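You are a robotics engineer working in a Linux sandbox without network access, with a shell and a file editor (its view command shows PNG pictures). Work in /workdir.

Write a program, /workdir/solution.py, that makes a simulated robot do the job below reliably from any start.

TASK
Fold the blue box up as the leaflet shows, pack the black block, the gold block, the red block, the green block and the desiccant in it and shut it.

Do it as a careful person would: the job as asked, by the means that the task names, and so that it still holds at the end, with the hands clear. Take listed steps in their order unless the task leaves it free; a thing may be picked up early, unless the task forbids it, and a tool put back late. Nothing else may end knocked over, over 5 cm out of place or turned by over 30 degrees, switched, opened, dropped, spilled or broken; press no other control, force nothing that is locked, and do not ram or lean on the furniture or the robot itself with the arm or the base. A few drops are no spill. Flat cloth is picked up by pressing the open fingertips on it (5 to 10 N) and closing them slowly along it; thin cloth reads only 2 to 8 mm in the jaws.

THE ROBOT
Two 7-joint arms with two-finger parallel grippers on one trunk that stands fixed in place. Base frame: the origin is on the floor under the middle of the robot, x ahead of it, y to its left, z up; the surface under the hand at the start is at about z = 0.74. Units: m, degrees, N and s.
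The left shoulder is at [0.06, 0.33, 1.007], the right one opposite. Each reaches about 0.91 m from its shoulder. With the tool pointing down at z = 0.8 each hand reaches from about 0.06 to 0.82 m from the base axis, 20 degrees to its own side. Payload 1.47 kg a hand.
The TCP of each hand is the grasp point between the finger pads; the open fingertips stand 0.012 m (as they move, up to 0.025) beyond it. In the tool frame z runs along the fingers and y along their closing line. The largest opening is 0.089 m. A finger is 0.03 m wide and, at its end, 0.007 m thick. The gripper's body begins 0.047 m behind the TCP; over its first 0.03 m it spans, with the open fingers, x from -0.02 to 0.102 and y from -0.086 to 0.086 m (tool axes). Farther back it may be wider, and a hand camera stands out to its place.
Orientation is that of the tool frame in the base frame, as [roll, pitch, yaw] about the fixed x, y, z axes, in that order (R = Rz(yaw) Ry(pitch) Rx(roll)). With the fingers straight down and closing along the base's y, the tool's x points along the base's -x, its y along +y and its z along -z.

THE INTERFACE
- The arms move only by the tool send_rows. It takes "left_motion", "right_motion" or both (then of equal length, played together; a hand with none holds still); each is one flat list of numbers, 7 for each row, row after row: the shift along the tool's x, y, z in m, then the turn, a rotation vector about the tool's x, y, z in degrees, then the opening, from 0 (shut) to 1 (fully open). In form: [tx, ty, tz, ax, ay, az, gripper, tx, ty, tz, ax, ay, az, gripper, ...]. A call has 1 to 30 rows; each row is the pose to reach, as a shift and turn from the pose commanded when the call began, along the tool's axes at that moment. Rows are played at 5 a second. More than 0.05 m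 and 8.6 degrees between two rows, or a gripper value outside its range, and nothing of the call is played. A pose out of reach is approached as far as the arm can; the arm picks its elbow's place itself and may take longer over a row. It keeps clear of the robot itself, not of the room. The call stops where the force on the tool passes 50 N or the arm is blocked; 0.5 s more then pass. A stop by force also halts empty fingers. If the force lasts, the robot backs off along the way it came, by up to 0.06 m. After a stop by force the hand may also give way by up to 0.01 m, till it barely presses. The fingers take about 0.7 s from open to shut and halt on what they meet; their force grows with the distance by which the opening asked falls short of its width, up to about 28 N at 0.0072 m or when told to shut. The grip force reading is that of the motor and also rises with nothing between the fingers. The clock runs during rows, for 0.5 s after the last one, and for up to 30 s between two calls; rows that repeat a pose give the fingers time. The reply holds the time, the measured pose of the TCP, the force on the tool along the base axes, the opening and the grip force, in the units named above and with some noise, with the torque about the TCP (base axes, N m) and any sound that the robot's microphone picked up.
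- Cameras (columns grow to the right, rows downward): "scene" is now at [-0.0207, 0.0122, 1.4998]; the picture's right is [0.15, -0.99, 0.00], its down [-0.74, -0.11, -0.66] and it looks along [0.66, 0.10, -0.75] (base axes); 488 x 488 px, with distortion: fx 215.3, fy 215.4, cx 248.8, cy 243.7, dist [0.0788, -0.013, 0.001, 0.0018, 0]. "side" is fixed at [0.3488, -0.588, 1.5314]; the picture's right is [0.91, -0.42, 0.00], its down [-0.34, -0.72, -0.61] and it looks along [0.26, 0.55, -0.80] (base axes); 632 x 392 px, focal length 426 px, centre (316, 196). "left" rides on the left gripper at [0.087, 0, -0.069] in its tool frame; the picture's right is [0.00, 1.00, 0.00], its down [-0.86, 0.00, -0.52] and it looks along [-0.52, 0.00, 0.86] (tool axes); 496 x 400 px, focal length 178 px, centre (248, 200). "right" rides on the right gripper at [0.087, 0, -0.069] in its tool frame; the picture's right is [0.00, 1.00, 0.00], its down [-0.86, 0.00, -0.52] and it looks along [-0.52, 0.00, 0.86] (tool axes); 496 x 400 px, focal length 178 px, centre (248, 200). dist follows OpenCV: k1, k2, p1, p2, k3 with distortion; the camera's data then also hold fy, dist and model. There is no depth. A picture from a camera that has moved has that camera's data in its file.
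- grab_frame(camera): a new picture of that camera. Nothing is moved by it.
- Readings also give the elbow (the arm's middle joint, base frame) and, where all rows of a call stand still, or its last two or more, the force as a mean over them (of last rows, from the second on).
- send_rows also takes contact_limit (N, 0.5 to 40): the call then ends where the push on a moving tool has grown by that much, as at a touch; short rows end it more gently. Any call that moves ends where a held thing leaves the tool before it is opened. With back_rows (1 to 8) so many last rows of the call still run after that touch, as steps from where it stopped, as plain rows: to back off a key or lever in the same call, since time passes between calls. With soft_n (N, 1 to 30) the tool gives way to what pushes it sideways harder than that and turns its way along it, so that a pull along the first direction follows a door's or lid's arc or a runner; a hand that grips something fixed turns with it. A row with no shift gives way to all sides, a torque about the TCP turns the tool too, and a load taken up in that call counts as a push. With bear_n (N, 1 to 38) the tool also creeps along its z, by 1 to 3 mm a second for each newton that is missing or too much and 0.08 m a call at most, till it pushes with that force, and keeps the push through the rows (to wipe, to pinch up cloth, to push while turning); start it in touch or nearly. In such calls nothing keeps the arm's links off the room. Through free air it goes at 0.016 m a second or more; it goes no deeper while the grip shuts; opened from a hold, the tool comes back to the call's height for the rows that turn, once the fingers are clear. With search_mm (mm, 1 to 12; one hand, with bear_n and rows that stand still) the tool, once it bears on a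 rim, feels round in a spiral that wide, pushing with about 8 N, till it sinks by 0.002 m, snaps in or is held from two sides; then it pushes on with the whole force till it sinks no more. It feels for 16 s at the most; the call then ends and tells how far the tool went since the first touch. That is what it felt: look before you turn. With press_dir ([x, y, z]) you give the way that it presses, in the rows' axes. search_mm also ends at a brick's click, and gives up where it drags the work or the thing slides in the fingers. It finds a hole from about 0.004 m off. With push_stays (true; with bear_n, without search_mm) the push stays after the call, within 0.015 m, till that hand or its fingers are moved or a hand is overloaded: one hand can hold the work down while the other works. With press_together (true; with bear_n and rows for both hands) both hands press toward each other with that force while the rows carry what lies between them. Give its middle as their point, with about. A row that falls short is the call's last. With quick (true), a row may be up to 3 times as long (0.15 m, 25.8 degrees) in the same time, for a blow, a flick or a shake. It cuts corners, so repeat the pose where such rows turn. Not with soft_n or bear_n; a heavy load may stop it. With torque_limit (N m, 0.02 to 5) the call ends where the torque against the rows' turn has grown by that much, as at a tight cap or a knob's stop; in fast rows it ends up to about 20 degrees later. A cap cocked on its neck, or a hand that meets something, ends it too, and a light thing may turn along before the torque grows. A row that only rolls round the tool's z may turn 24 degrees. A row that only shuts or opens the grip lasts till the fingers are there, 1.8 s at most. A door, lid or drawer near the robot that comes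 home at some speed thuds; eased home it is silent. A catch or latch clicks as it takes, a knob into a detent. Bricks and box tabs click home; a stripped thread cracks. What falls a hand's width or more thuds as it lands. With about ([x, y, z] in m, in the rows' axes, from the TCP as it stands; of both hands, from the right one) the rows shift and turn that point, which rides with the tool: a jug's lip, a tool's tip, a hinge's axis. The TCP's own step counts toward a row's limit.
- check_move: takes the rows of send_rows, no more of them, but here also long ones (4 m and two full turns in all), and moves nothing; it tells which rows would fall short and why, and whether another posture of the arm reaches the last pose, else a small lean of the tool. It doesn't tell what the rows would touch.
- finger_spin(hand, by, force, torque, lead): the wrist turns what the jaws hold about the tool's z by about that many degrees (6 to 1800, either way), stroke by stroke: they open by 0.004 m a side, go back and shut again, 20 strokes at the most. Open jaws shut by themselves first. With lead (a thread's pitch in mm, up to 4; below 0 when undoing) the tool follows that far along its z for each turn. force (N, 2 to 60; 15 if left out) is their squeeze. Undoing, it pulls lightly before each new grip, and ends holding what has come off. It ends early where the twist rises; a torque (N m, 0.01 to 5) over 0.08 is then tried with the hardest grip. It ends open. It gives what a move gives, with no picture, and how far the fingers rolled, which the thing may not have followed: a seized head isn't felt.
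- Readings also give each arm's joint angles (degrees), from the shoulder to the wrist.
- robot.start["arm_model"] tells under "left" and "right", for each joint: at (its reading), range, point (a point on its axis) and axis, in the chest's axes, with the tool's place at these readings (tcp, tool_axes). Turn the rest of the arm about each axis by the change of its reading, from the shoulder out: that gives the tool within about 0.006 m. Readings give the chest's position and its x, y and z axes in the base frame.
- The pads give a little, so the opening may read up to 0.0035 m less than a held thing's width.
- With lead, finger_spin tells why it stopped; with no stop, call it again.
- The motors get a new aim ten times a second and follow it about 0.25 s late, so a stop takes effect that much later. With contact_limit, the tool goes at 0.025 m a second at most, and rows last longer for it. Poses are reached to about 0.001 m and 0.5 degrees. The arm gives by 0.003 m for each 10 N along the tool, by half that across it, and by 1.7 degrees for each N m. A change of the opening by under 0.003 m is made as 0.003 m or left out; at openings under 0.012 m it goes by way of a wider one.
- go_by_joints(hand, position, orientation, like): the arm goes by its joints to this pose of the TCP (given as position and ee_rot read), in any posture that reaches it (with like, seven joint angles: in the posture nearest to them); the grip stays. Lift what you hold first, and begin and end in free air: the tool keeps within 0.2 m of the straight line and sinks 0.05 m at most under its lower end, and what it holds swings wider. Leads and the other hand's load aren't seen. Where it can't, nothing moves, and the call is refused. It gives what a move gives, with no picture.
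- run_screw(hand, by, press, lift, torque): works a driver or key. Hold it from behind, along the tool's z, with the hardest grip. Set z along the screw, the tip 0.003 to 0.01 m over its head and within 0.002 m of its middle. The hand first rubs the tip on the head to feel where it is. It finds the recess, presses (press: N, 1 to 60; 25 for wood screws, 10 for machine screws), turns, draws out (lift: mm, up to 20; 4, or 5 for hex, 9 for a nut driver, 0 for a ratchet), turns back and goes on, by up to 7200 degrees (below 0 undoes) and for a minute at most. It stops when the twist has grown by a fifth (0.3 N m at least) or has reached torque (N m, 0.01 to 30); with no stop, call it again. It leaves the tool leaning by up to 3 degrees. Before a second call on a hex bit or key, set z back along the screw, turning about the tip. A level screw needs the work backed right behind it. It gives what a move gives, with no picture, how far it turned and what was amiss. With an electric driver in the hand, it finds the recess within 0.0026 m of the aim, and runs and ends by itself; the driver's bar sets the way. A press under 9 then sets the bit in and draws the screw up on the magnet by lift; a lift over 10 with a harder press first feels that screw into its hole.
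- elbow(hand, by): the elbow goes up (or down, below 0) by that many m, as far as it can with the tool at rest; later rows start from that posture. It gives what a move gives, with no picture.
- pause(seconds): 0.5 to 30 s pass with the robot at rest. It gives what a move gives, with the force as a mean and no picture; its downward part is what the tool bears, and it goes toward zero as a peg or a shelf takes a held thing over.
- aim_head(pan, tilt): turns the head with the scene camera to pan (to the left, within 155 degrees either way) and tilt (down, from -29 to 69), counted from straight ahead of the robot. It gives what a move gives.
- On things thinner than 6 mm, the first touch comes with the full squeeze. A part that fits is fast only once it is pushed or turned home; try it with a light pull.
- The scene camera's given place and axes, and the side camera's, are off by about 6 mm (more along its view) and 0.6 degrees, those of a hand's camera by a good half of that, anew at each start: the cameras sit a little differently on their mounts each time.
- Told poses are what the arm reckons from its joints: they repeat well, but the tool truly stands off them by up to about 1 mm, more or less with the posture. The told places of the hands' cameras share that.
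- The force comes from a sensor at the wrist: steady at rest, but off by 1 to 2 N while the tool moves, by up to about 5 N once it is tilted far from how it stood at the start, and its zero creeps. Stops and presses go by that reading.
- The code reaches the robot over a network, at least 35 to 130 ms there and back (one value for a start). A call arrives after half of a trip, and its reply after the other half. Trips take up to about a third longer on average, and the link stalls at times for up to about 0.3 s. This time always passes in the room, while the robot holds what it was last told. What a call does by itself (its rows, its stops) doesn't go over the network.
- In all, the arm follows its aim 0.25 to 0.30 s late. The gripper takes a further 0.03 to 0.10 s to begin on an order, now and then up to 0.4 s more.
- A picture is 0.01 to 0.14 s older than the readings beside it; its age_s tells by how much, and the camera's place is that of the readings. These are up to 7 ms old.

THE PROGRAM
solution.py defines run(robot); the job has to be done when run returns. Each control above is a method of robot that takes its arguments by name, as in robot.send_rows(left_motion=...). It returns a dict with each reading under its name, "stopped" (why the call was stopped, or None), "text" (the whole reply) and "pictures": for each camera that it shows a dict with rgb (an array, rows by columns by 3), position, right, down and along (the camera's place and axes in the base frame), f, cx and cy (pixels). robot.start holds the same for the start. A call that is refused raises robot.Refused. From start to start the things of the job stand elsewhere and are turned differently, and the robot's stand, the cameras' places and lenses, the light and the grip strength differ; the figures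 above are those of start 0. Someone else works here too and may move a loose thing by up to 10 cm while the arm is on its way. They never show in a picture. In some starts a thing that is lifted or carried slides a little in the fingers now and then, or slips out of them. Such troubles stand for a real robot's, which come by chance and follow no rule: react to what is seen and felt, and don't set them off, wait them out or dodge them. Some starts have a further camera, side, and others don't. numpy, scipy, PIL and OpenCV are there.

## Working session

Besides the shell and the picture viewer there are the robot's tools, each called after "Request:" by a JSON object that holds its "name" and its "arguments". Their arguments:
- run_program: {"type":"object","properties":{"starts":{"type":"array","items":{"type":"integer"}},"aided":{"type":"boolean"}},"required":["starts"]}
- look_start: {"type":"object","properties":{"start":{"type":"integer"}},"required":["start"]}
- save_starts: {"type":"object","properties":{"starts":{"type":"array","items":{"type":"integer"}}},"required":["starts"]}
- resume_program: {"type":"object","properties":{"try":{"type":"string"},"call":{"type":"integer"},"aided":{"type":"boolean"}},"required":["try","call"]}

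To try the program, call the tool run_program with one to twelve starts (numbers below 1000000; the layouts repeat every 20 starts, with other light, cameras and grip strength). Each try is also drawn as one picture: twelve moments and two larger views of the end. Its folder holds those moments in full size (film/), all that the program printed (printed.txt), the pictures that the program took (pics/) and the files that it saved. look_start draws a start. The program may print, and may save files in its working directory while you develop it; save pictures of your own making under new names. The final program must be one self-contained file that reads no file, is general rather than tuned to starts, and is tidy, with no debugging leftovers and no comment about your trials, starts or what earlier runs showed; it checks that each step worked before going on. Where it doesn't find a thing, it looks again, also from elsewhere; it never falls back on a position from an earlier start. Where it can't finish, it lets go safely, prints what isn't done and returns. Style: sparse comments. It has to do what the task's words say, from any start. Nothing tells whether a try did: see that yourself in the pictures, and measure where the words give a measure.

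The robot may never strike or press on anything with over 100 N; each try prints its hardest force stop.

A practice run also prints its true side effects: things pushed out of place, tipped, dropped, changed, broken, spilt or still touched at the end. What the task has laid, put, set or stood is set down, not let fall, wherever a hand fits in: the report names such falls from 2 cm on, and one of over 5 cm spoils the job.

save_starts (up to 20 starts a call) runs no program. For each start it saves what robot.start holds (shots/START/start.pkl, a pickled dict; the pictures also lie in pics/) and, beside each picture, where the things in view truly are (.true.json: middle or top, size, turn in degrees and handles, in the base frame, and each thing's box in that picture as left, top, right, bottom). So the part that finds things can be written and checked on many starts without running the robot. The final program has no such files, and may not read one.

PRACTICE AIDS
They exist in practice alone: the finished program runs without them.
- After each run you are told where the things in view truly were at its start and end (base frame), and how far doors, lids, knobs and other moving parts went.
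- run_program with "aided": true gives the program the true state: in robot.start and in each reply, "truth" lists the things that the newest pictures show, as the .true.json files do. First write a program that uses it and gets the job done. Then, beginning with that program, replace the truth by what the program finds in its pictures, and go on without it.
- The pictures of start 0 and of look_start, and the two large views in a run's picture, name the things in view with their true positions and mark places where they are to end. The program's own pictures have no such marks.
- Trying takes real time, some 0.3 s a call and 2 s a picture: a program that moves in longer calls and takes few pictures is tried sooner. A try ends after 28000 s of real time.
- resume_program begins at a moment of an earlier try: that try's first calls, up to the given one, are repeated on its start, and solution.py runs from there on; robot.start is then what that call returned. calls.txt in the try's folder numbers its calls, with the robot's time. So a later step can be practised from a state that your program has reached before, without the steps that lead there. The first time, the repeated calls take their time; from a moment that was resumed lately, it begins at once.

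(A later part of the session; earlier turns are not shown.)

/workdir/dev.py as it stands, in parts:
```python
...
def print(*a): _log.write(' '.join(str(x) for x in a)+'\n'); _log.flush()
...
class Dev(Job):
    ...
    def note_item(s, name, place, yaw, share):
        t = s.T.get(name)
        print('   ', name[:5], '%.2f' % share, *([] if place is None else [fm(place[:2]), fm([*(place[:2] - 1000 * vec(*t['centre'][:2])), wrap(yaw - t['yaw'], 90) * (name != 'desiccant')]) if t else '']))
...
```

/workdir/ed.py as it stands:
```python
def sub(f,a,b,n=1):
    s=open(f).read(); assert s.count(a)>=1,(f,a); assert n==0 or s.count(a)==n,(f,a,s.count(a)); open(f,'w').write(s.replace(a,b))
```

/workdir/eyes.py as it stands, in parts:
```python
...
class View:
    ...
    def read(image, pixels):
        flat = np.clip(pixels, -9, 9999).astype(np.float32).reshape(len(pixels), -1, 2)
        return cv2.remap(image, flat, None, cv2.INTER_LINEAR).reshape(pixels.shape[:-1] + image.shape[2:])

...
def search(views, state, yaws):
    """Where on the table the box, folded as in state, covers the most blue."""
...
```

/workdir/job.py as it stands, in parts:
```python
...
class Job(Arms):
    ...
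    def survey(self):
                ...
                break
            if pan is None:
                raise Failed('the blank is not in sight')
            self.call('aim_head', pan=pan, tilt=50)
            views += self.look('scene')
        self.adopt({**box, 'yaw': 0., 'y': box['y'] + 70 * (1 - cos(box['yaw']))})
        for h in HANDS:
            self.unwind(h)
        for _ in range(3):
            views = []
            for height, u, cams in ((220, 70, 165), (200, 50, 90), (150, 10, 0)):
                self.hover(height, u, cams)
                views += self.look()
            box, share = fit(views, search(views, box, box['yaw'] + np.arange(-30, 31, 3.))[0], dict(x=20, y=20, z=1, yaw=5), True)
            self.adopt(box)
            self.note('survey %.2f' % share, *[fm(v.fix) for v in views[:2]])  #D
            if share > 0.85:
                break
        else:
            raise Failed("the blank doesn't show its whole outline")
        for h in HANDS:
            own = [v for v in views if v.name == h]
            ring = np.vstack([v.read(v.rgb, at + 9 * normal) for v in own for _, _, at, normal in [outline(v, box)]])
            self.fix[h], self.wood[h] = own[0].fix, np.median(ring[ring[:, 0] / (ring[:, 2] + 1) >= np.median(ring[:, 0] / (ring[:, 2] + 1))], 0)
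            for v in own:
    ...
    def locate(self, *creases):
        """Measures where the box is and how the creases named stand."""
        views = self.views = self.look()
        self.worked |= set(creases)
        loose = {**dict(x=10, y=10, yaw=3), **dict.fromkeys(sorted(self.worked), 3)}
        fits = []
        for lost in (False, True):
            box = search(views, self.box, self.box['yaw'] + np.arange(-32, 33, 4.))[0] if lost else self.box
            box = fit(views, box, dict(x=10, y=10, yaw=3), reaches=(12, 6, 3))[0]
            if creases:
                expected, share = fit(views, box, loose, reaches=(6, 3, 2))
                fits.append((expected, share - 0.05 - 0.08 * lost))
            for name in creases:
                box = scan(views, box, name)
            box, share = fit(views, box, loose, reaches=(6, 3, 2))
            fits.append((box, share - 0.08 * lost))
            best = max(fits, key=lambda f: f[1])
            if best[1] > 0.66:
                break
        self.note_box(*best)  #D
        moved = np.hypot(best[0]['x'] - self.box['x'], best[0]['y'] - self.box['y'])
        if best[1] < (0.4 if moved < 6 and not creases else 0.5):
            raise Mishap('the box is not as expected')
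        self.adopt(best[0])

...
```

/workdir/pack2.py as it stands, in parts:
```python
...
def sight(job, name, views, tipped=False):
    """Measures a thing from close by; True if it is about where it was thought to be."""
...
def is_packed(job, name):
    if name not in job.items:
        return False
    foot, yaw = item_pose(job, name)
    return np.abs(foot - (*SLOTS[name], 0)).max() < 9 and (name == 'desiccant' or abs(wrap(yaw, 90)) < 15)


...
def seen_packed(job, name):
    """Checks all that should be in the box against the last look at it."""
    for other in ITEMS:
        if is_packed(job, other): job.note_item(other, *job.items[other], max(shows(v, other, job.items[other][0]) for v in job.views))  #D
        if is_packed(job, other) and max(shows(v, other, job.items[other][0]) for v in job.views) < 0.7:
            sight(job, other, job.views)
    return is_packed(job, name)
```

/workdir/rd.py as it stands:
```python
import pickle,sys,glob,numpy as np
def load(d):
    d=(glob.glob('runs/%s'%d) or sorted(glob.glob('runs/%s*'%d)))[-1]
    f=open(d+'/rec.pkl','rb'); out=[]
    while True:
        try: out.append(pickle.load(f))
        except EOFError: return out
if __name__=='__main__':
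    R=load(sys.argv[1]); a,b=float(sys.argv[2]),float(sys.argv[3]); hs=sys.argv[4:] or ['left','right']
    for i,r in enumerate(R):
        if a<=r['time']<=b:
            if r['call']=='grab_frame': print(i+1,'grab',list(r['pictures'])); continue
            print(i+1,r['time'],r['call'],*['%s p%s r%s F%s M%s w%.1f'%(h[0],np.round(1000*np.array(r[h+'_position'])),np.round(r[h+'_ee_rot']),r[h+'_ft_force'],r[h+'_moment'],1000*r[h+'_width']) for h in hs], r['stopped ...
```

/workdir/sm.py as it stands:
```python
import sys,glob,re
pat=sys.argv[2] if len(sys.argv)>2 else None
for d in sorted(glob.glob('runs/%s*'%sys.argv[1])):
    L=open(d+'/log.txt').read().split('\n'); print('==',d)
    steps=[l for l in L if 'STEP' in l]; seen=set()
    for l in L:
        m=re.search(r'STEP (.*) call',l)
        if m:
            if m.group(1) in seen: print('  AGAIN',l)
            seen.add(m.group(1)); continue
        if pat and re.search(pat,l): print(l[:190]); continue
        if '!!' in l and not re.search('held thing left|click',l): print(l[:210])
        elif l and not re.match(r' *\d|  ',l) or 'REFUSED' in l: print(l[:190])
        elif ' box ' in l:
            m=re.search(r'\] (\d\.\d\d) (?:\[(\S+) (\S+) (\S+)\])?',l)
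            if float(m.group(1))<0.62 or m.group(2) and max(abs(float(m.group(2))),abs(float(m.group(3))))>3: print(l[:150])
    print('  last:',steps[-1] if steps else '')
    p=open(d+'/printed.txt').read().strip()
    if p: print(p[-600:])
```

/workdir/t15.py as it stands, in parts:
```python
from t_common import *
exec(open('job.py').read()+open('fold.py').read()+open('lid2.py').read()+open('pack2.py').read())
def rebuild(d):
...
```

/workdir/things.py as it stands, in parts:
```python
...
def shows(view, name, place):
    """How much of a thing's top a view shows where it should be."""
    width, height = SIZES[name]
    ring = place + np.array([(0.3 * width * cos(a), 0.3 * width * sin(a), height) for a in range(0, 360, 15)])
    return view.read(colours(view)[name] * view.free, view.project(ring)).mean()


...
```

```bash
cd /workdir; python3 sm.py 062 'FAULT|room \[' | cut -c1-150; tail -60 runs/062_start5/log.txt | cut -c1-120
```

```text
== runs/062_start0
 94.5 room [525 -18.8 -33] 54.3 [508 -18.8 0.0] 0.3 edge 368.0
120.5 room [506 -17.6 0.4] 0.1 [508 -17.6 0.0] 0.0 edge 368.0
702.1 FAULT slide [-3.5 -0.8 4.8]
708.5 FAULT slip l[100 54 83] F[-0.3 -0.3 -0.1] w50
packing the red block: the held thing left the tool
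  AGAIN 717.3 STEP packing the red block call 460 real 1159 cpu 27
717.3 room [509 -25 -2.4] 1.2 [508 -25 0.0] 0.0 edge 368.0
744.8 FAULT slide [-4.1 -1.3 6.1]
The box is folded, packed and shut.
  last: 865.2 STEP shutting the lid call 556 real 1442 cpu 36
== runs/062_start12
 32.0  box [524 57 -5.4] 0.42 [-0.9 -1.1 -0.4]
 93.0 room [527 57 -6.3] 11.5 [488 57 0.0] 4.3 edge 368.0
113.0 room [489 55 -0.9] 4.1 [488 55 0.0] 3.1 edge 368.0
120.2  box [490 57 -1.0] 0.47 [2.4 0.5 -1.0] NFE=-15/-11
132.1  box [491 57 -1.0] 0.58 [2.2 1.2 -1.0] NS=81/84
459.9  box [490 54 -1.1] 0.75 [0.9 -3.6 -1.1] BW=39/ lid=10/15 flap=12/-1
476.4  box [492 57 -1.1] 0.58 [1.7 0.2 -1.1] NBE=92/92
526.5  box [489 52 -0.7] 0.69 [-1.1 -4.6 -0.7]
631.6 FAULT slip l[49 34 82] F[0.4 0.0 0.2] w50
packing the black block: the held thing left the tool
  AGAIN 640.4 STEP packing the black block call 409 real 1033 cpu 27
640.4 room [490 55 -1.1] 4.1 [488 55 0.0] 3.2 edge 368.0
FAULT item [-3.0 80 0.0]
805.0  box [492 53 -0.6] 0.60 [1.5 -3.4 0.4] lid=2/4
The box is folded, packed and shut.
  last: 829.8 STEP shutting the lid call 534 real 1386 cpu 37
== runs/062_start13
101.7 room [437 -59 17.2] 83.3 [432 -59 0.0] 0.1 edge 272.0
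122.3 room [432 -58 0.3] 0.1 [432 -58 0.0] 0.0 edge 272.0
694.7 FAULT slide [0.5 0.1 0.7]
705.3 FAULT slip l[48 -31 83] F[0.2 -0.2 0.1] w50
packing the gold block: the held thing left the tool
  AGAIN 714.8 STEP packing the gold block call 442 real 1162 cpu 27
714.8 room [435 -62 -0.9] 0.2 [432 -62 0.0] 0.1 edge 272.0
826.5 FAULT slip r[217 -170 58] F[0.0 0.0 -0.1] w44
packing the desiccant: the held thing left the tool
  AGAIN 836.0 STEP packing the desiccant call 523 real 1371 cpu 35
836.0 room [436 -62 -0.9] 0.2 [432 -62 0.0] 0.1 edge 272.0
The box is folded, packed and shut.
  last: 915.0 STEP shutting the lid call 572 real 1520 cpu 41
== runs/062_start15
 98.4 room [587 46 -7.8] 56.4 [520 16.1 0.0] 15.9 edge 420.0
122.1 room [520 15.9 -0.1] 14.3 [520 15.9 0.0] 14.4 edge 420.0
650.9 FAULT slip l[166 86 63] F[-0.0 -0.2 0.1] w50
packing the black block: the held thing left the tool
  AGAIN 660.2 STEP packing the black block call 418 real 1061 cpu 26
660.2 room [525 15.8 0.5] 15.8 [520 15.8 0.0] 14.5 edge 420.0
715.2 FAULT slip l[285 122 55] F[-0.0 -0.1 0.1] w50
packing the gold block: the held thing left the tool
  AGAIN 724.6 STEP packing the gold block call 464 real 1169 cpu 29
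724.6 room [526 15.9 0.4] 15.8 [520 15.9 0.0] 14.5 edge 420.0
748.4 FAULT slide [3.4 -0.9 2.0]
789.1 FAULT slide [2.6 -0.4 1.4]
799.1 FAULT slip l[31 21 83] F[-0.0 -0.1 0.1] w50
packing the red block: the held thing left the tool
  AGAIN 808.1 STEP packing the red block call 516 real 1308 cpu 33
808.1 room [526 15.3 0.5] 15.7 [520 15.3 0.0] 14.4 edge 420.0
832.5 FAULT slide [-4.6 0.4 2.8]
900.4 FAULT slide [1.1 0.0 3.6]
The box is folded, packed and shut.
  last: 952.8 STEP shutting the lid call 610 real 1576 cpu 44
== runs/062_start17
 44.3  box [593 75 -15.7] 0.59 [2.7 -0.0 0.3]
 93.5 room [592 71 -16.7] 58.8 [520 -49 5.0] 9.8 edge 420.0
117.9 room [520 -50 5.0] 7.0 [540 -80 0.0] 4.3 edge 420.0
480.1  box [528 -55 2.3] 0.55 [3.4 1.1 -0.7]
576.9  box [529 -57 2.0] 0.82 [3.7 -0.9 -1.0]
FAULT item [-9.5 -75 0.0]
634.1 FAULT slide [0.2 0.1 7.1]
646.0 FAULT slip l[69 39 83] F[0.1 -0.0 -0.1] w50
packing the black block: the held thing left the tool
  AGAIN 654.8 STEP packing the black block call 423 real 1039 cpu 26
654.8 room [531 -56 1.8] 6.1 [540 -86 0.0] 4.6 edge 420.0
717.4 FAULT slide [-3.8 1.4 4.0]
   !! 808.1 ['left hand out of reach, approached as far as the arm can: row 8 (row 8: the arm would meet the other arm; short by 0.004 m and 0.0 degre
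808.1  box [531 -59 1.6] 0.73 [1.6 -4.3 -0.4] flap=93/89 FBE=97/92
The box is folded, packed and shut.
  last: 840.3 STEP shutting the lid call 549 real 1377 cpu 35
== runs/062_start2
   !! 7.9 ['right hand out of reach, approached as far as the arm can: row 10 (row 10: joint 7 at its end (1 is at the shoulder); short by 0.002 m and
 98.8 room [483 -142 0.2] 0.0 [480 -142 0.0] 0.1 edge 320.0
103.1 room [483 -142 0.2] 0.0 [480 -142 0.0] 0.1 edge 320.0
476.7  box [489 -152 -1.5] 0.61 [0.2 0.3 0.5] FBE=99/95
631.9 FAULT slide [3.1 1.0 2.5]
672.2 FAULT slide [-0.9 -0.3 6.1]
677.5  box [492 -157 -1.4] 0.55 [1.5 -1.2 0.6] FBE=99/95
FAULT item [-9.3 16.0 0.0]
759.1 FAULT slide [-0.9 -2.2 5.9]
The box is folded, packed and shut.
  last: 844.3 STEP shutting the lid call 528 real 1386 cpu 34
== runs/062_start4
 96.5 room [566 -13.4 -13.9] 32.0 [520 -43 5.0] 8.0 edge 420.0
118.3 room [519 -44 4.5] 5.9 [520 -44 5.0] 6.9 edge 420.0
127.7  box [518 -44 4.9] 0.58 [-0.9 -1.3 -0.1]
479.9  box [520 -46 3.9] 0.47 [-0.7 3.5 0.9] lid=12/ FBE=96/92 NBE=92/93
525.9  box [522 -53 3.2] 0.55 [-1.4 -2.2 0.2]
620.3 FAULT slide [-0.6 0.4 4.9]
692.3 FAULT slide [-2.4 -0.4 7.0]
728.6 FAULT slip r[239 -19.2 63] F[0.1 -0.1 0.4] w50
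packing the green block: the held thing left the tool
  AGAIN 738.4 STEP packing the green block call 482 real 1223 cpu 30
738.4 room [524 -55 2.7] 13.5 [520 -45 5.0] 7.1 edge 420.0
838.0  box [521 -53 3.3] 0.59 [0.1 -2.8 0.3] FBE=92/92
861.8  box [522 -50 2.7] 0.59 [0.5 0.3 -0.3] BW=89/ lid=63/60 FW=88/88 NW=88/88
The box is folded, packed and shut.
  last: 861.8 STEP shutting the lid call 560 real 1456 cpu 40
== runs/062_start5
   !! 9.6 ['right hand out of reach, approached as far as the arm can: row 11 (row 11: joint 7 at its end (1 is at the shoulder); short by 0.017 m and
103.3 room [480 202 -13.9] 89.9 [418 162 0.0] 1.5 edge 268.0
122.7 room [417 161 -0.2] 0.1 [418 161 0.0] 0.0 edge 268.0
489.6  box [419 165 0.2] 0.78 [-1.4 -3.2 0.2] flap=-0/-1
581.4  box [419 164 0.3] 0.80 [-0.8 -3.2 0.3] flap=-4/-1 NW=44/40
644.8 FAULT slide [1.0 2.4 6.6]
654.4 FAULT slip l[77 1.8 81] F[0.4 0.8 -0.1] w50
packing the black block: the held thing left the tool
  AGAIN 664.4 STEP packing the black block call 411 real 1055 cpu 24
664.4 room [421 166 -0.2] 10.0 [418 156 0.0] 0.2 edge 268.0
718.7 FAULT slide [3.5 -0.1 5.3]
757.8 FAULT slide [2.4 -0.2 6.9]
794.1 FAULT slide [0.6 -0.3 5.4]
835.9  box [416 153 0.6] 0.74 [-0.9 -3.8 0.6] flap=83/ FBE=96/92 NBE=97/94
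869.4 FAULT slide [4.1 0.0 7.2]
877.4 FAULT slip r[199 -60 60] F[0.0 0.1 0.1] w44
packing the desiccant: the held thing left the tool
  AGAIN 887.2 STEP packing the desiccant call 558 real 1429 cpu 33
887.2 room [416 155 0.4] 0.1 [418 155 0.0] 0.0 edge 268.0
  AGAIN 955.3 STEP packing the desiccant call 608 real 1542 cpu 42
955.3 room [416 155 0.5] 0.1 [418 155 0.0] 0.0 edge 268.0
  AGAIN 981.3 STEP packing the desiccant call 628 real 1580 cpu 45
981.3 room [416 155 0.5] 0.1 [418 155 0.0] 0.0 edge 268.0
Gave up: the desiccant is not in sight. Not done: packing, shutting the box
  last: 981.3 STEP packing the desiccant call 628 real 1580 cpu 45
== runs/062_start6
   !! 5.5 ['left hand out of reach, approached as far as the arm can: row 10 (row 10: joint 7 at its end (1 is at the shoulder); short by 0.003 m and 
101.3 room [510 -88 -3.3] 54.4 [480 -48 0.0] 1.0 edge 320.0
120.0 room [480 -49 -0.1] 0.0 [480 -49 0.0] 0.0 edge 320.0
484.8  box [480 -58 -3.3] 0.53 [-0.5 -4.8 -1.3] NBE=96/92
FAULT item [-15.2 2.0 0.0]
642.2 FAULT slide [2.3 1.2 1.2]
712.0 FAULT slide [4.4 0.5 4.2]
811.5  box [481 -55 -2.2] 0.58 [0.5 -0.5 0.8] FBE=93/92
The box is folded, packed and shut.
  last: 835.4 STEP shutting the lid call 538 real 1396 cpu 36
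== runs/062_start9
 92.6 room [573 145 -10.8] 105.2 [502 25 0.0] 3.4 edge 372.0
115.7 room [501 24 -0.1] 0.9 [502 24 0.0] 0.6 edge 372.0
623.2 FAULT slide [3.2 1.2 6.7]
626.8 FAULT slip l[297 227 54] F[0.4 -0.0 -0.2] w50
packing the black block: the held thing left the tool
  AGAIN 636.4 STEP packing the black block call 419 real 1015 cpu 24
636.4 room [504 22 0.3] 0.4 [502 22 0.0] 0.7 edge 372.0
663.4 FAULT slide [-2.2 -0.7 7.9]
699.8 FAULT slip l[131 60 83] F[0.7 -0.4 -0.4] w50
packing the gold block: the held thing left the tool
  AGAIN 708.5 STEP packing the gold block call 470 real 1144 cpu 28
708.5 room [504 22 0.3] 0.6 [502 22 0.0] 0.7 edge 372.0
767.8 FAULT slip r[150 -39 68] F[0.1 0.1 -0.1] w50
packing the red block: the held thing left the tool
  AGAIN 776.7 STEP packing the red block call 517 real 1270 cpu 32
776.7 room [504 23 0.3] 0.8 [502 23 0.0] 0.7 edge 372.0
831.7 FAULT slide [-3.5 0.6 3.7]
The box is folded, packed and shut.
  last: 920.7 STEP shutting the lid call 611 real 1538 cpu 43
865.7   grip r[199 -272 14.0] F[0.1 0.2 0.0] w36
869.4 FAULT slide [4.1 0.0 7.2]
877.4 FAULT slip r[199 -60 60] F[0.0 0.1 0.1] w44
packing the desiccant: the held thing left the tool
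887.2  box [416 155 0.4] 0.75 [-0.6 -2.0 0.4]
    black 1.00 [460 186] [0.1 -0.7 0.4]
    gold  1.00 [461 117] [3.6 -0.7 0.4]
    red b 1.00 [413 186] [2.1 -1.0 -0.6]
    green 1.00 [414 117] [-1.4 -0.0 0.4]
887.2 STEP packing the desiccant call 558 real 1429 cpu 33
887.2 room [416 155 0.4] 0.1 [418 155 0.0] 0.0 edge 268.0
    desic 0.52 [616 147] [-3.3 -1.0 0.0]
892.2   plan left [9.3 0.0 15.0 26 6.0 8.0 191]
    desic 0.46 [622 145] [2.5 -3.0 0.0]
    desic 0.42 [622 144] [3.1 -3.6 0.0]
    desic 0.50 [616 147] [-3.4 -1.1 0.0]
    desic 0.54 [618 146] [-0.7 -1.7 0.0]
907.9   plan left [9.3 0.0 15.0 26 6.0 8.0 188]
    desic 0.62 [621 145] [2.3 -3.0 -0.0]
    desic 0.00 [621 145] [2.3 -3.0 -0.0]
    desic 0.33 [715 236] [96 88 0.0]
    desic 0.50 [616 147] [-3.2 -1.1 0.0]
    desic 0.60 [618 147] [-0.7 -1.4 0.0]
924.7   plan left [9.3 0.0 15.0 26 6.0 8.0 188]
    desic 0.58 [622 147] [3.0 -1.5 -0.0]
936.8   grip l[208 -10.5 14.8] F[0.3 -0.0 -0.5] w28
941.5   carried l[-48 -3.8 78] F[0.4 0.1 -0.2] w28
941.5  box [417 156 0.3] 0.66 [0.4 -0.9 0.3]
948.5   down -2.5 l[-45 -3.9 16.5] F[-5.3 2.5 13.6] w28
955.3  box [416 155 0.5] 0.82 [-1.0 -1.7 0.5]
    black 1.00 [460 187] [-0.3 -0.3 0.5]
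    gold  1.00 [460 118] [3.4 -0.3 0.5]
    red b 1.00 [413 186] [1.7 -0.7 -0.5]
    green 1.00 [413 117] [-1.6 1.3 0.5]
    desic 0.65 [368 151] [2.0 1.4 -0.0]
    desic 0.42 [366 150] [0.3 -0.3 0.0]
    desic 0.38 [309 360] [-57 210 -0.0]
955.3 STEP packing the desiccant call 608 real 1542 cpu 42
955.3 room [416 155 0.5] 0.1 [418 155 0.0] 0.0 edge 268.0
    desic 0.00 [664 396] [298 246 -0.0]
    desic 0.29 [699 54] [333 -96 0.0]
    desic 0.53 [361 142] [-5.0 -8.4 0.0]
968.6   plan left [9.0 0.0 5.0 26 6.0 7.6 369]
    desic 0.75 [365 148] [-1.5 -2.3 -0.0]
981.3  box [416 155 0.5] 0.75 [-0.9 -1.9 0.5]
    black 1.00 [460 187] [-0.2 -0.5 0.5]
    gold  1.00 [460 118] [3.4 -0.5 0.5]
    red b 1.00 [413 186] [1.8 -0.9 -0.5]
    green 1.00 [413 117] [-1.6 1.1 0.5]
    desic 0.52 [365 148] [-1.4 -2.4 -0.0]
    desic 0.44 [362 154] [-3.8 4.0 -0.0]
    desic 0.38 [361 154] [-4.9 4.5 -0.0]
981.3 STEP packing the desiccant call 628 real 1580 cpu 45
981.3 room [416 155 0.5] 0.1 [418 155 0.0] 0.0 edge 268.0
    desic 0.00 [360 152] [-6.0 2.0 -0.0]
    desic 0.38 [699 -46] [333 -196 -0.0]
    desic 0.50 [361 142] [-5.2 -8.3 -0.0]
    desic 0.42 [695 215] [329 65 -0.0]
    desic 0.48 [365 146] [-0.6 -4.4 -0.0]
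Gave up: the desiccant is not in sight. Not done: packing, shutting the box
```

```bash
cd /workdir && python3 - <<'E'
from ed import sub
sub('pack2.py','''        if is_packed(job, other): job.note_item(other, *job.items[other], max(shows(v, other, job.items[other][0]) for v in job.views))  #D
        if is_packed(job, other) and max(shows(v, other, job.items[other][0]) for v in job.views) < 0.7:
            sight(job, other, job.views)
''','''        if is_packed(job, other):
            share = max(shows(v, other, job.items[other][0]) for v in job.views)
            job.note_item(other, *job.items[other], share)  #D
            if share < 0.7:
                sight(job, other, job.views, tipped=share > 0.35)
''')
E
cat t9b.py; python3 t9b.py 062_start12:32.0 062_start12:120.2 062_start4:479.9; head -14 runs/062_start12/log.txt | cut -c1-130
```

```text
from t_common import *
LATCHED = {'front wall': 89.5, 'wall top': 92., 'inner wall': 87., **{n: 90. for n in PANELS if 'side' in n or 'front ear' in n}}
ims=[]
for a in sys.argv[1:]:
    d,t0=a.split(':'); t0=float(t0)
    pair=grabs(d,t0-1,t0+1); T={**pair[0].T,**pair[1].T}
    box=dict(pair[1].after); l=box['front wall']>80
    if l: box.update(LATCHED)
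    loose={**dict(x=10,y=10,yaw=3),**{n:3 for n in PANELS if box[n]!=0 and not(l and n in LATCHED)}}
    b,share=fit(pair,fit(pair,box,dict(x=10,y=10,yaw=3),reaches=(12,6,3))[0],loose,reaches=(6,3,2)); print(share)
    ims+=[draw(v,b,2) for v in pair]
sheet(ims,2)
0.41924398625429554
0.47928994082840237
0.46111111111111114
  5.1 unwind left [37 -24 -16.9] [-5.3 6.8 1.9 104 0.0 70 -93]
  9.4 unwind right [28 -4.8 1.4] [-7.5 9.1 4.5 109 -0.7 62 -93]
 22.8 survey 0.90 [-2.3 -0.2 0.9 -0.2 -0.4 0.6] [0.0 -0.7 0.4 0.0 0.1 0.4]
    black 0.79 [734 320] [2.1 -5.1 -0.6]
    gold  0.97 [733 233] [3.1 -1.6 1.3]
    red b 1.00 [747 66] [0.3 -2.4 -0.8]
    green 0.99 [731 -126] [-0.8 -2.9 -0.5]
    desic 1.00 [750 -55] [-2.2 -2.2 -0.0]
 22.8 STEP folding the near side call 16 real 31 cpu 5
 32.0  box [524 57 -5.4] 0.42 [-0.9 -1.1 -0.4]
 44.0  box [525 57 -5.4] 0.70 [0.0 -1.2 -0.4]
 51.3   floor 0.5 [0.3 4.5]
 59.5   lift [46 0.8] [17.8 12.2] 0:18 3:11 10:15 18:13 26:17
 71.6   lift [46 1.0] [17.3 7.0] 7:18 13:13 20:16 29:17 42:13 55:9
```

View /workdir/v/a.png

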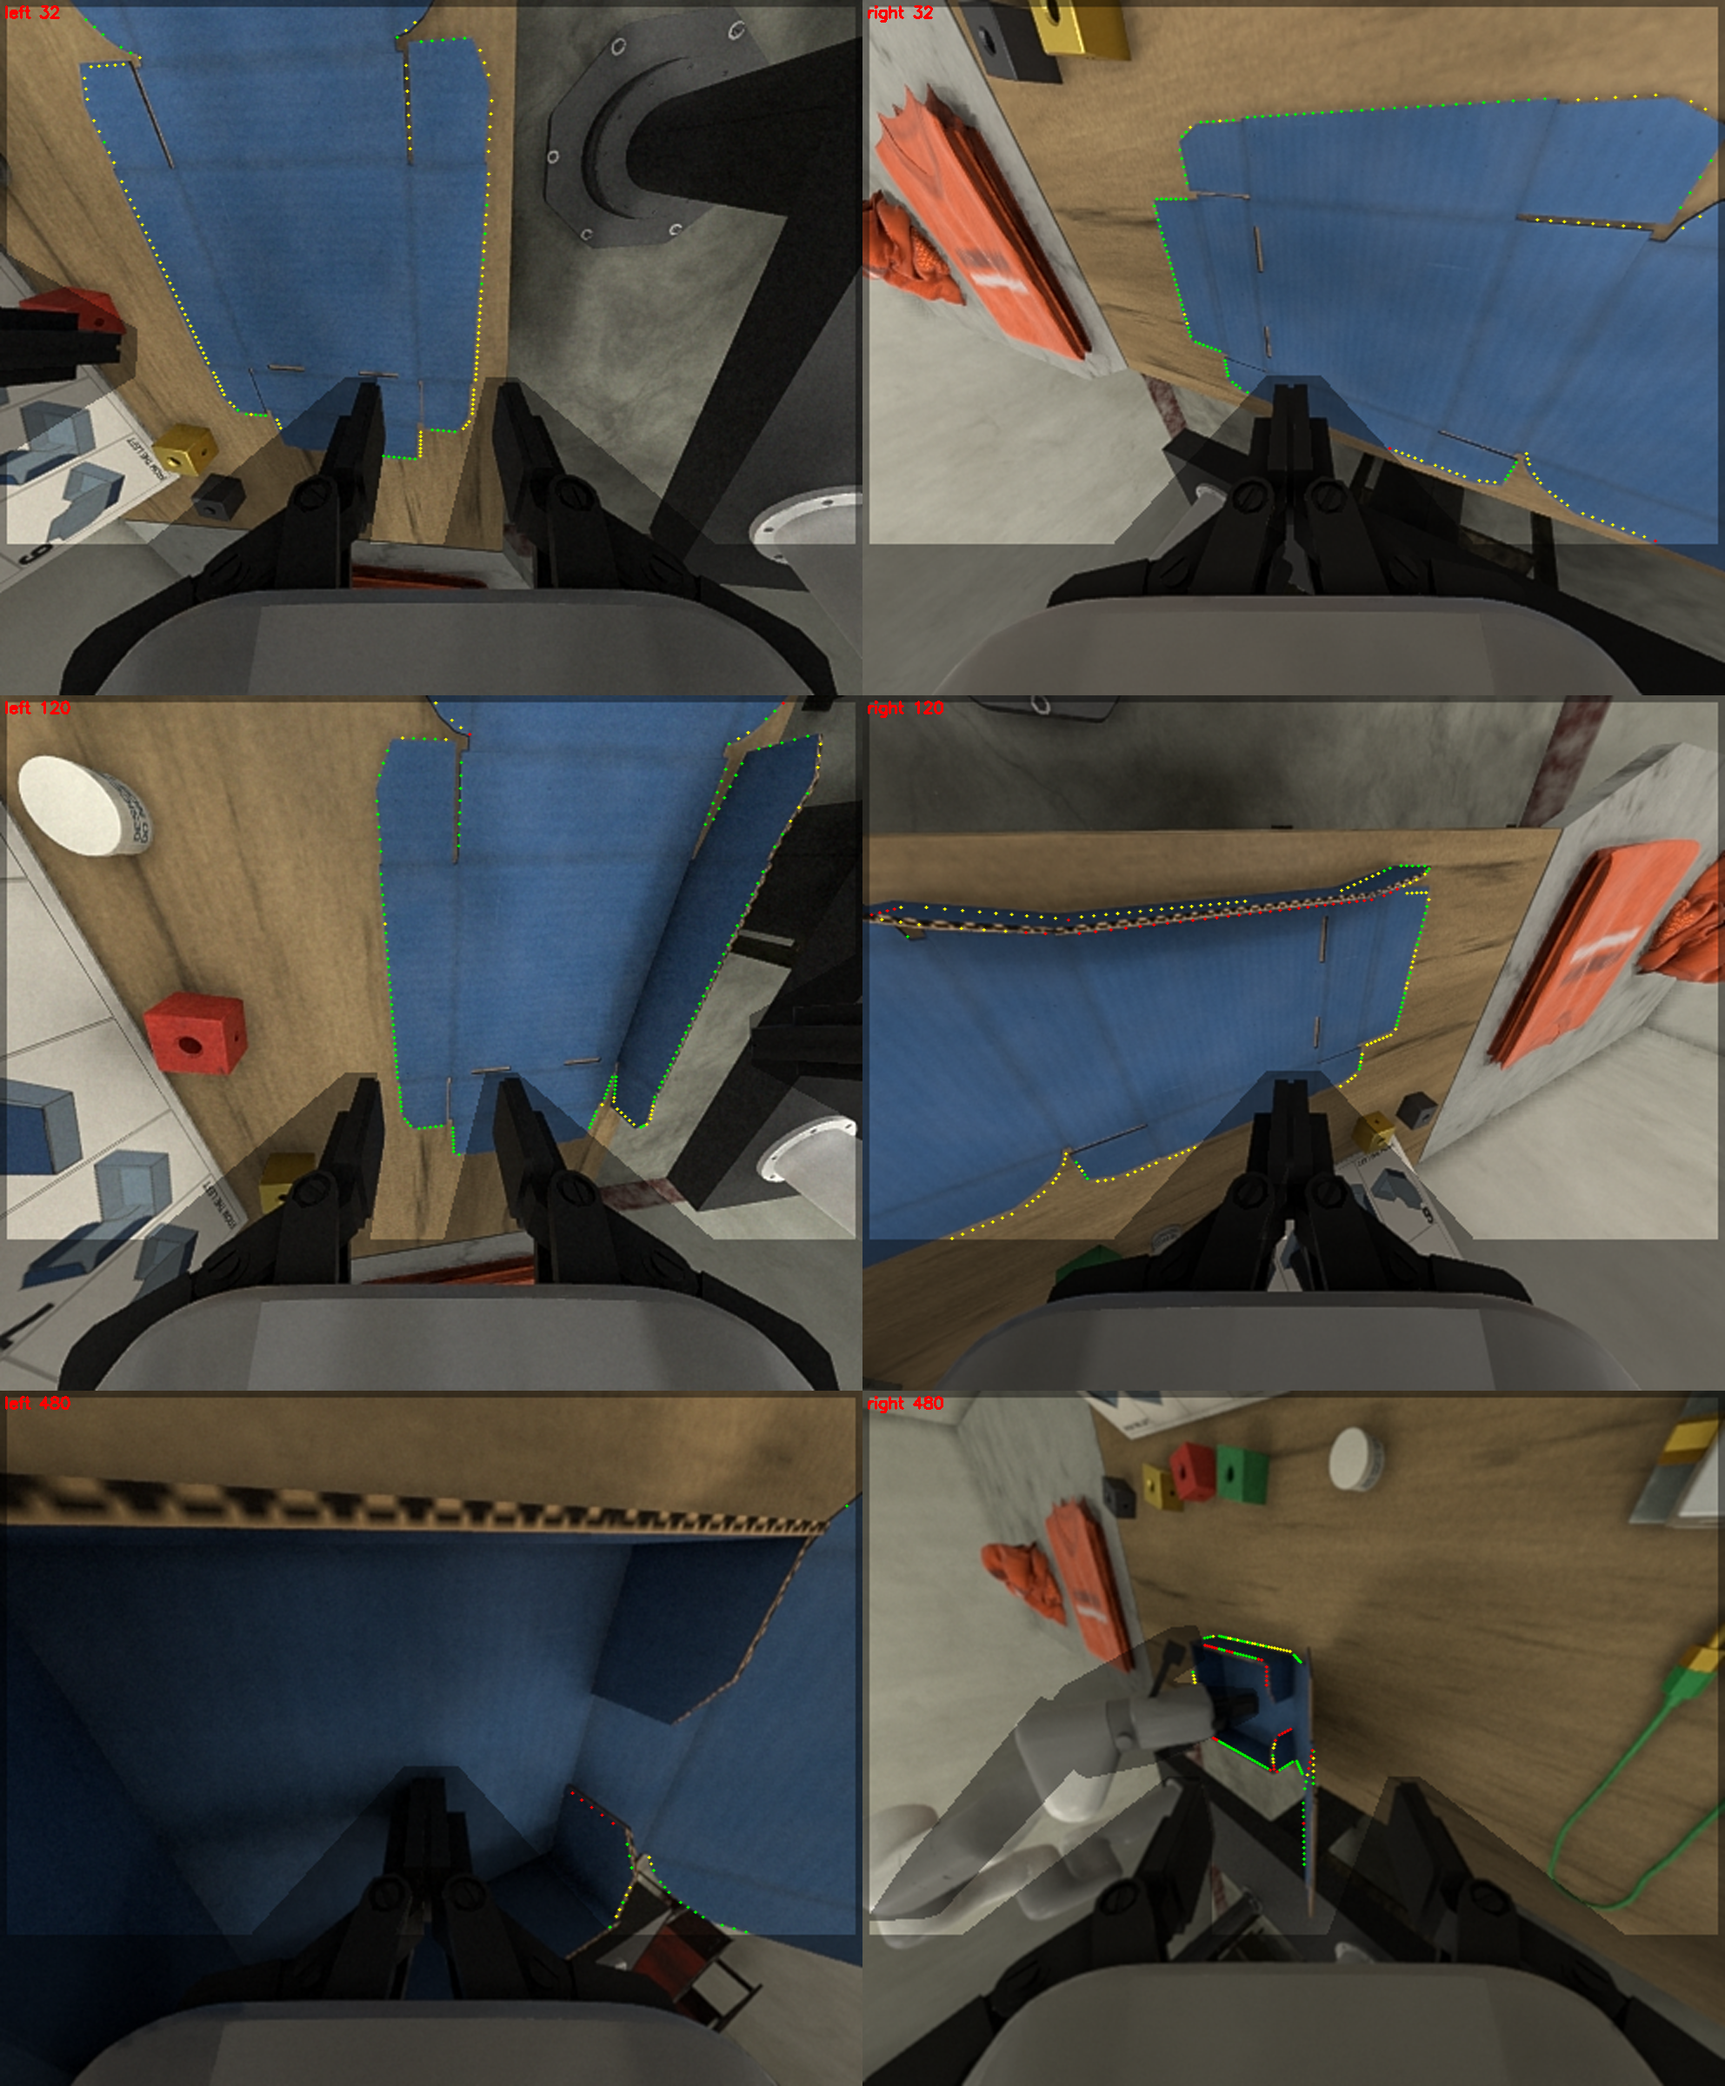

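```bash
cd /workdir && python3 - <<'E'
import glob,re,numpy as np,collections
rows=[]
for d in sorted(glob.glob('runs/059_*')+glob.glob('runs/06[02]_*')):
    L=open(d+'/log.txt').read().split('\n'); step=''; k=0
    for i,l in enumerate(L):
        m=re.search(r'STEP (.*) call',l)
        if m: step=m.group(1); k=0
        if ' box [' in l and 'FAULT' not in l:
            s=float(re.search(r'\] (\d\.\d\d)',l).group(1)); k+=1
            nxt=next((x for x in L[i+1:] if re.match(r' *\d|The|Gave|Not',x)),'')
            kind='review' if ('STEP' in nxt or 'room' in nxt or 'The box' in nxt) else 'c%d'%k
            rows.append((step,kind,s,d[5:]))
G=collections.defaultdict(list)
for st,k,s,d in rows: G[re.sub('packing.*','packing',st),k].append((s,d))
for key,v in G.items():
    v.sort()
    if len(v)>3: print('%-28s %-6s n=%3d med %.2f'%(*key,len(v),v[len(v)//2][0]),' '.join('%.2f(%s)'%(s,d[1:3]+d[9:]) for s,d in v[:3]))
E
```

```text
folding the near side        c1     n= 34 med 0.73 0.42(6212) 0.53(6039) 0.54(6038)
folding the near side        c2     n= 34 med 0.70 0.51(6039) 0.57(5932) 0.59(6217)
folding the near side        review n= 34 med 0.87 0.77(620) 0.81(5920) 0.82(6039)
making room                  c1     n= 32 med 0.82 0.68(6049) 0.70(6038) 0.74(6213)
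making room                  review n= 36 med 0.87 0.80(602017) 0.82(6049) 0.83(5930)
folding the far side         c1     n= 34 med 0.86 0.47(6212) 0.58(5935) 0.58(624)
folding the far side         c2     n= 34 med 0.84 0.58(6212) 0.62(624) 0.65(602017)
folding the far side         review n= 34 med 0.85 0.78(5935) 0.79(6049) 0.80(6215)
folding the front ears       c1     n= 37 med 0.79 0.60(6049) 0.62(6049) 0.70(602017)
folding the front ears       c2     n= 37 med 0.77 0.60(6049) 0.61(6049) 0.62(602017)
folding the front ears       review n= 37 med 0.85 0.79(624) 0.80(6051) 0.81(602017)
folding the back ears        c1     n= 34 med 0.79 0.56(5935) 0.67(6038) 0.71(602017)
folding the back ears        c2     n= 34 med 0.88 0.58(5935) 0.63(5920) 0.64(6049)
folding the back ears        review n= 34 med 0.83 0.80(5935) 0.80(5936) 0.80(603010)
rolling the front wall       c1     n= 34 med 0.81 0.66(6212) 0.72(6049) 0.73(5923)
rolling the front wall       c2     n= 34 med 0.73 0.59(6049) 0.62(6053) 0.65(5928)
rolling the front wall       review n= 34 med 0.82 0.75(5932) 0.75(602017) 0.75(6051)
raising the back wall        c1     n= 37 med 0.79 0.68(6049) 0.72(5923) 0.72(6038)
raising the back wall        c2     n= 37 med 0.81 0.55(6049) 0.75(5920) 0.75(5926)
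raising the back wall        c3     n= 37 med 0.84 0.70(6049) 0.76(601004) 0.79(5926)
raising the back wall        c4     n=  5 med 0.84 0.80(5920) 0.81(5927) 0.84(5936)
raising the back wall        review n= 37 med 0.80 0.72(6038) 0.72(6053) 0.73(604016)
bending the far wing         c1     n= 34 med 0.71 0.65(5935) 0.65(624) 0.66(5934)
bending the far wing         c2     n= 34 med 0.61 0.44(602017) 0.46(5934) 0.46(6041)
bending the far wing         review n= 34 med 0.78 0.72(6212) 0.73(626) 0.74(5934)
bending the near wing        c1     n= 34 med 0.79 0.62(6212) 0.64(6049) 0.69(624)
bending the near wing        c2     n= 34 med 0.78 0.54(6051) 0.55(624) 0.58(6041)
bending the near wing        review n= 34 med 0.84 0.74(5924) 0.74(6049) 0.75(5930)
bending the flap             c1     n= 34 med 0.81 0.75(5923) 0.77(5928) 0.77(5934)
bending the flap             c2     n= 34 med 0.73 0.60(6049) 0.62(6041) 0.64(5923)
bending the flap             review n= 34 med 0.77 0.69(6215) 0.71(5928) 0.71(603010)
packing                      review n=185 med 0.77 0.62(604016) 0.66(604016) 0.66(604016)
turning the lid over         c1     n= 33 med 0.71 0.52(5936) 0.55(602017) 0.58(626)
turning the lid over         review n= 33 med 0.69 0.56(6042) 0.58(5926) 0.58(602017)
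shutting the lid             c1     n= 33 med 0.84 0.65(6042) 0.66(6051) 0.75(5927)
shutting the lid             review n= 33 med 0.73 0.64(5930) 0.65(5937) 0.67(5924)
packing                      c1     n= 47 med 0.78 0.55(622) 0.64(624) 0.64(626)
```

```bash
cd /workdir && grep -h " survey " runs/05[6-9]_*/log.txt runs/06*/log.txt | awk '{print $3}' | sort | uniq -c | tr '\n' ' '; echo; for d in runs/059_* runs/06*; do awk '/survey/{f=1;n=0;s="";next} f&&n<5{n++; for(i=1;i<=NF;i++) if($i ~ /^[01]\.[0-9][0-9]$/){s=s" "$i;break}} n==5&&f{print s;f=0}' $d/log.txt; done | awk '{for(i=1;i<=5;i++) a[i]=a[i]" "$i} END{for(i=1;i<=5;i++) print a[i]}' | while read l; do echo $l | tr ' ' '\n' | sort | head -6 | tr '\n' ' '; echo; done
```

```text
      1 0.85       5 0.86       8 0.87      14 0.88      10 0.89       7 0.90       4 0.91       3 0.92       4 0.93 
0.42 0.43 0.46 0.48 0.51 0.51 
0.79 0.80 0.80 0.81 0.82 0.84 
0.79 0.83 0.85 0.85 0.86 0.91 
0.75 0.76 0.85 0.86 0.87 0.87 
0.87 0.89 0.91 0.91 0.92 0.93 
```

```bash
cd /workdir && python3 - <<'E'
from ed import sub
sub('job.py','''        for _ in range(3):
            views = []
            for height''','''        for least in (0.8, 0.72, 0.6):
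            views = []
            for height''')
sub('job.py','if share > 0.85:','if share > least:')
sub('job.py','(0.4 if moved < 6 and not creases else 0.5)','(0.3 if moved < 6 and not creases else 0.5)')
E
cat > t17.py <<'E'
import glob,re,numpy as np,collections,sys,pickle
from rd import load
G=collections.defaultdict(list)
key={'folding the near side':['near side'],'folding the far side':['far side'],'folding the front ears':['far front ear','near front ear'],'folding the back ears':['far back ear','near back ear'],
'raising the back wall':['A'],'bending the far wing':['far wing'],'bending the near wing':['near wing'],'bending the flap':['flap'],'turning the lid over':['A']}
for d in sorted(sum([glob.glob('runs/%s_*'%r) for r in sys.argv[1:]],[])):
    R=[(r['time'],r['call'],r['box']) for r in load(d[5:])]
    S=[(m.group(1),int(m.group(2))) for m in re.finditer(r'STEP (.*) call (\d+)',open(d+'/log.txt').read())]
    for (a,_),(b,c) in zip(S,S[1:]):
        box=dict(R[c][2]); box['A']=box['back wall']+box['lid']
        for n in key.get(a,[]): G[a,n].append((box[n],d[6:8]+d[14:]))
    l=open(d+'/log.txt').read().strip().split('\n')[-2]
    G['end',''].append((0,l[l.find('] 0.')+1:][:60]))
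for k,v in G.items():
    if k[0]=='end': print(' | '.join(x[1] for x in v)); continue
    v.sort(); print(k,'med %.0f'%v[len(v)//2][0],' '.join('%.0f(%s)'%x for x in v[:5]))
E
python3 t17.py 059 060 062
```

```text
('folding the near side', 'near side') med 85 83(622) 84(6038) 84(626) 84(604016) 84(6212)
('folding the far side', 'far side') med 89 86(6038) 87(622) 87(5935) 88(5936) 88(6049)
('folding the front ears', 'far front ear') med 80 -24(604016) -18(6041) 77(5937) 77(5924) 78(5927)
('folding the front ears', 'near front ear') med 84 -32(6049) 80(629) 81(5937) 82(5920) 82(5932)
('folding the back ears', 'far back ear') med 95 93(624) 94(620) 94(6041) 94(625) 94(603010)
('folding the back ears', 'near back ear') med 94 91(604016) 92(5930) 92(601004) 92(6212) 92(622)
('raising the back wall', 'A') med 49 7(5920) 7(5937) 7(5930) 47(624) 48(5927)
('bending the far wing', 'far wing') med 41 39(626) 39(6049) 40(5923) 40(625) 40(620)
('bending the near wing', 'near wing') med 41 39(6212) 39(5934) 40(5930) 40(604016) 40(5926)
('bending the flap', 'flap') med 90 86(6049) 87(6053) 88(622) 88(626) 88(603010)
('turning the lid over', 'A') med 152 149(5936) 150(6041) 150(6212) 151(6049) 151(5923)
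 0.73 [0.9 0.4 -0.4] lid=88/91 |  0.70 [-0.3 0.9 -0.5] lid=90/91 |  0.67 [1.9 1.4 -0.1] lid=90/91 FBE=98/93 |  0.70 [0.6 -0.0 -0.0] lid=87/91 |  0.72 [-0.6 1.4 -0.0] lid=88/91 |  0.75 [-0.1 2.6 0.4] BW=91/91 lid=90/90 |  0.64 [1.6 1.4 -0.3] lid=89/90 |  0.72 [0.1 2.7 -0.0] BW=91/91 lid=91/90 |  0.68 [0.4 0.4 -0.0] lid=89/91 |  0.74 [1.5 0.4 -0.9] BW=91/91 lid=90/90 |  0.75 [1.0 0.7 -0.0] lid=90/91 |  0.65 [1.2 0.2 -0.1] lid=89/90 FBE=97/93 |  0.73  lid=89/ |  0.70  lid=90/ |  0.77  lid=89/ |  0.77  lid=91/ flap=90/ |  0.76  lid=88/ |  0.75  lid=88/ |  0.81  lid=91/ |  0.75  BW=90/ lid=91/ |  0.73  lid=90/ |  0.70  BW=94/ lid=86/ |  0.74  BW=91/ lid=91/ |  0.74  BW=91/ lid=90/ |  0.75 [-0.3 1.0 0.6] BW=91/91 lid=90/90 |  0.70 [1.8 -0.5 -0.4] lid=89/91 |  0.74 [1.6 1.5 -0.1] BW=91/91 lid=90/91 |  0.70 [0.7 2.0 0.3] BW=91/91 lid=91/91 |  0.69 [2.5 0.7 -0.4] lid=89/91 flap=90/89 FBE=98/92 |  0.72 [1.0 0.7 0.2] lid=88/91 |  0.68 [0.8 0.2 -0.4] lid=89/91 |     desic 0.48 [365 146] [-0.6 -4.4 -0.0] |  0.72 [1.1 0.4 0.5] lid=89/91 |  0.79 [-0.3 1.9 0.2] lid=91/90
```

```bash
cd /workdir && python3 - <<'E'
import glob,re,numpy as np
for d in sorted(glob.glob('runs/059_*')+glob.glob('runs/06*')):
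    L=open(d+'/log.txt').read().split('\n'); first={}; out=[]; cur=None
    for l in L:
        m=re.match(r' +(black|gold |red b|green|desic) ([\d.]+) \[(\S+) (\S+)\]',l)
        if 'STEP packing' in l: cur=l.split('the ')[1][:5]
        if m and float(m.group(2))>0.6:
            p=np.array([float(m.group(3)),float(m.group(4))]); n=m.group(1)
            if n not in first: first[n]=p
            elif n==cur and first[n] is not None:
                if np.linalg.norm(p-first[n])>7: out.append((n,p-first[n]))
                first[n]=None
    if out: print(d,out)
E
ls runs/062_start0; head -c 600 runs/062_start0/calls.txt
```

```text
runs/061_start18 [('desic', array([ 13., -30.]))]
calls.txt
film
film.png
log.txt
pics
printed.txt
rec.pkl
solution.py
1 3.8 s send_rows
2 6.2 s go_by_joints
3 9.4 s send_rows
4 11.5 s go_by_joints
5 12.3 s send_rows
6 15.9 s send_rows
7 16.0 s grab_frame
8 16.1 s grab_frame
9 17.0 s send_rows
10 20.4 s send_rows
11 20.5 s grab_frame
12 20.6 s grab_frame
13 21.4 s send_rows
14 24.8 s send_rows
15 24.9 s grab_frame
16 25.1 s grab_frame
17 29.7 s send_rows
18 34.6 s send_rows
19 34.7 s grab_frame
20 34.8 s grab_frame
21 36.1 s send_rows
22 38.9 s send_rows
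23 40.3 s send_rows
24 41.3 s send_rows
25 42.4 s send_rows
26 43.4 s send_rows
27 44.4 s send_rows
28 45.4 s send_rows
29 46.4 s send_rows
30 46.5 s grab_fra
```

```bash
cd /workdir && grep -n "desic\|FAULT" runs/061_start18/log.txt | cut -c1-120
```

```text
8:    desic 0.97 [703 -136] [0.1 2.9 0.0]
38:FAULT box [-28 18.8 0.0] 11
96:632.1 FAULT slip l[163 77 63] F[0.2 -0.1 0.1] w50
116:699.3 FAULT slip l[67 -23 80] F[0.0 0.2 0.3] w50
134:FAULT item [-3.3 72 0.0]
154:810.8 FAULT slip r[210 -116 60] F[-0.3 0.2 -0.2] w50
175:858.7 STEP packing the desiccant call 558 real 1433 cpu 48
177:    desic 0.00 [703 -136] [-11.9 32 0.0]
178:    desic 0.88 [716 -166] [1.2 1.7 0.0]
180:    desic 1.00 [716 -166] [0.8 2.0 0.0]
181:    desic 1.00 [716 -166] [0.5 2.2 0.0]
183:883.4 FAULT slip r[235 -165 40] F[-0.1 0.0 0.5] w44
184:packing the desiccant: the held thing left the tool
190:892.7 STEP packing the desiccant call 580 real 1475 cpu 53
192:    desic 0.96 [694 -155] [-18.1 8.8 -0.0]
194:    desic 0.00 [694 -155] [-18.1 8.8 -0.0]
195:    desic 1.00 [715 -163] [2.6 1.2 0.0]
197:    desic 1.00 [714 -162] [2.0 2.0 0.0]
198:    desic 1.00 [714 -162] [1.8 2.3 0.0]
208:    desic 1.00 [432 -6.1] [2.7 -1.1 -0.0]
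```

```bash
cd /workdir && cat > final.sh <<'E'
cat core.py eyes.py things.py job.py fold.py lid2.py pack2.py main.py | grep -v '#D$' > solution.py
python3 - <<'P'
import ast,re,builtins,collections
src=open('solution.py').read(); T=ast.parse(src)
words=collections.Counter(re.findall(r'[A-Za-z_]\w*',src))
print('once:',[n.name for n in ast.walk(T) if isinstance(n,(ast.FunctionDef,ast.ClassDef)) and words[n.name]<2],
      [n.attr for n in ast.walk(T) if isinstance(n,ast.Attribute) and isinstance(n.ctx,ast.Store) and words[n.attr]<2])
glob={n.name for n in T.body if isinstance(n,(ast.FunctionDef,ast.ClassDef))}|{x.id for n in T.body if not isinstance(n,(ast.FunctionDef,ast.ClassDef)) for x in ast.walk(n) if isinstance(x,ast.Name) and isinstance(x.ctx,ast.Store)}|{(a.asname or a.name) for n in T.body if isinstance(n,(ast.Import,ast.ImportFrom)) for a in n.names}
print('unused globals',[g for g in glob if words[g]<2])
for f in [n for c in T.body for n in ([c] if isinstance(c,ast.FunctionDef) else c.body if isinstance(c,ast.ClassDef) else []) if isinstance(n,ast.FunctionDef)]:
    st={x.id for x in ast.walk(f) if isinstance(x,ast.Name) and isinstance(x.ctx,ast.Store)}|{a.arg for x in ast.walk(f) if isinstance(x,ast.arguments) for a in x.args+x.kwonlyargs+[y for y in (x.vararg,x.kwarg) if y]}|{x.name for x in ast.walk(f) if isinstance(x,(ast.FunctionDef,ast.ExceptHandler)) and x is not f and x.name}
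    ld={x.id for x in ast.walk(f) if isinstance(x,ast.Name) and isinstance(x.ctx,ast.Load)}
    if st-ld-{'_','self'}: print(f.name,'unused',st-ld-{'_','self'})
    if ld-st-glob-set(dir(builtins)): print(f.name,'undefined',ld-st-glob-set(dir(builtins)))
print('job attrs missing',{a for a in re.findall(r'job\.(\w+)',src) if not re.search(r'def %s\(|self\.%s\b'%(a,a),src)})
print(len(src.split('\n')),'lines; longest',sorted(map(len,src.split('\n')))[-8:])
P
E
bash final.sh; grep -n "#" solution.py; awk 'length>130{print FILENAME": "FNR": "length}' core.py eyes.py things.py job.py fold.py lid2.py pack2.py main.py
```

```text
once: ['run'] []
unused globals ['run']
job attrs missing set()
1560 lines; longest [136, 137, 138, 138, 143, 144, 145, 149]
54:# ---------------------------------------------------------------- the hands
196:            # A stop also takes the push off a hand that stood still.
280:# ---------------------------------------------------------------- the blank as a hinged model
539:# ---------------------------------------------------------------- the bench and the things on it
689:# ---------------------------------------------------------------- keeping track of the box
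822:# ---------------------------------------------------------------- making room
887:# ---------------------------------------------------------------- folding the tray
1096:# ---------------------------------------------------------------- the lid
1278:# ---------------------------------------------------------------- packing
1484:# ---------------------------------------------------------------- the job
core.py: 142: 135
eyes.py: 49: 136
eyes.py: 163: 136
eyes.py: 213: 138
job.py: 34: 135
job.py: 62: 131
job.py: 72: 145
fold.py: 41: 149
fold.py: 53: 143
fold.py: 153: 132
lid2.py: 44: 144
lid2.py: 65: 134
pack2.py: 44: 137
pack2.py: 65: 135
main.py: 39: 138
```

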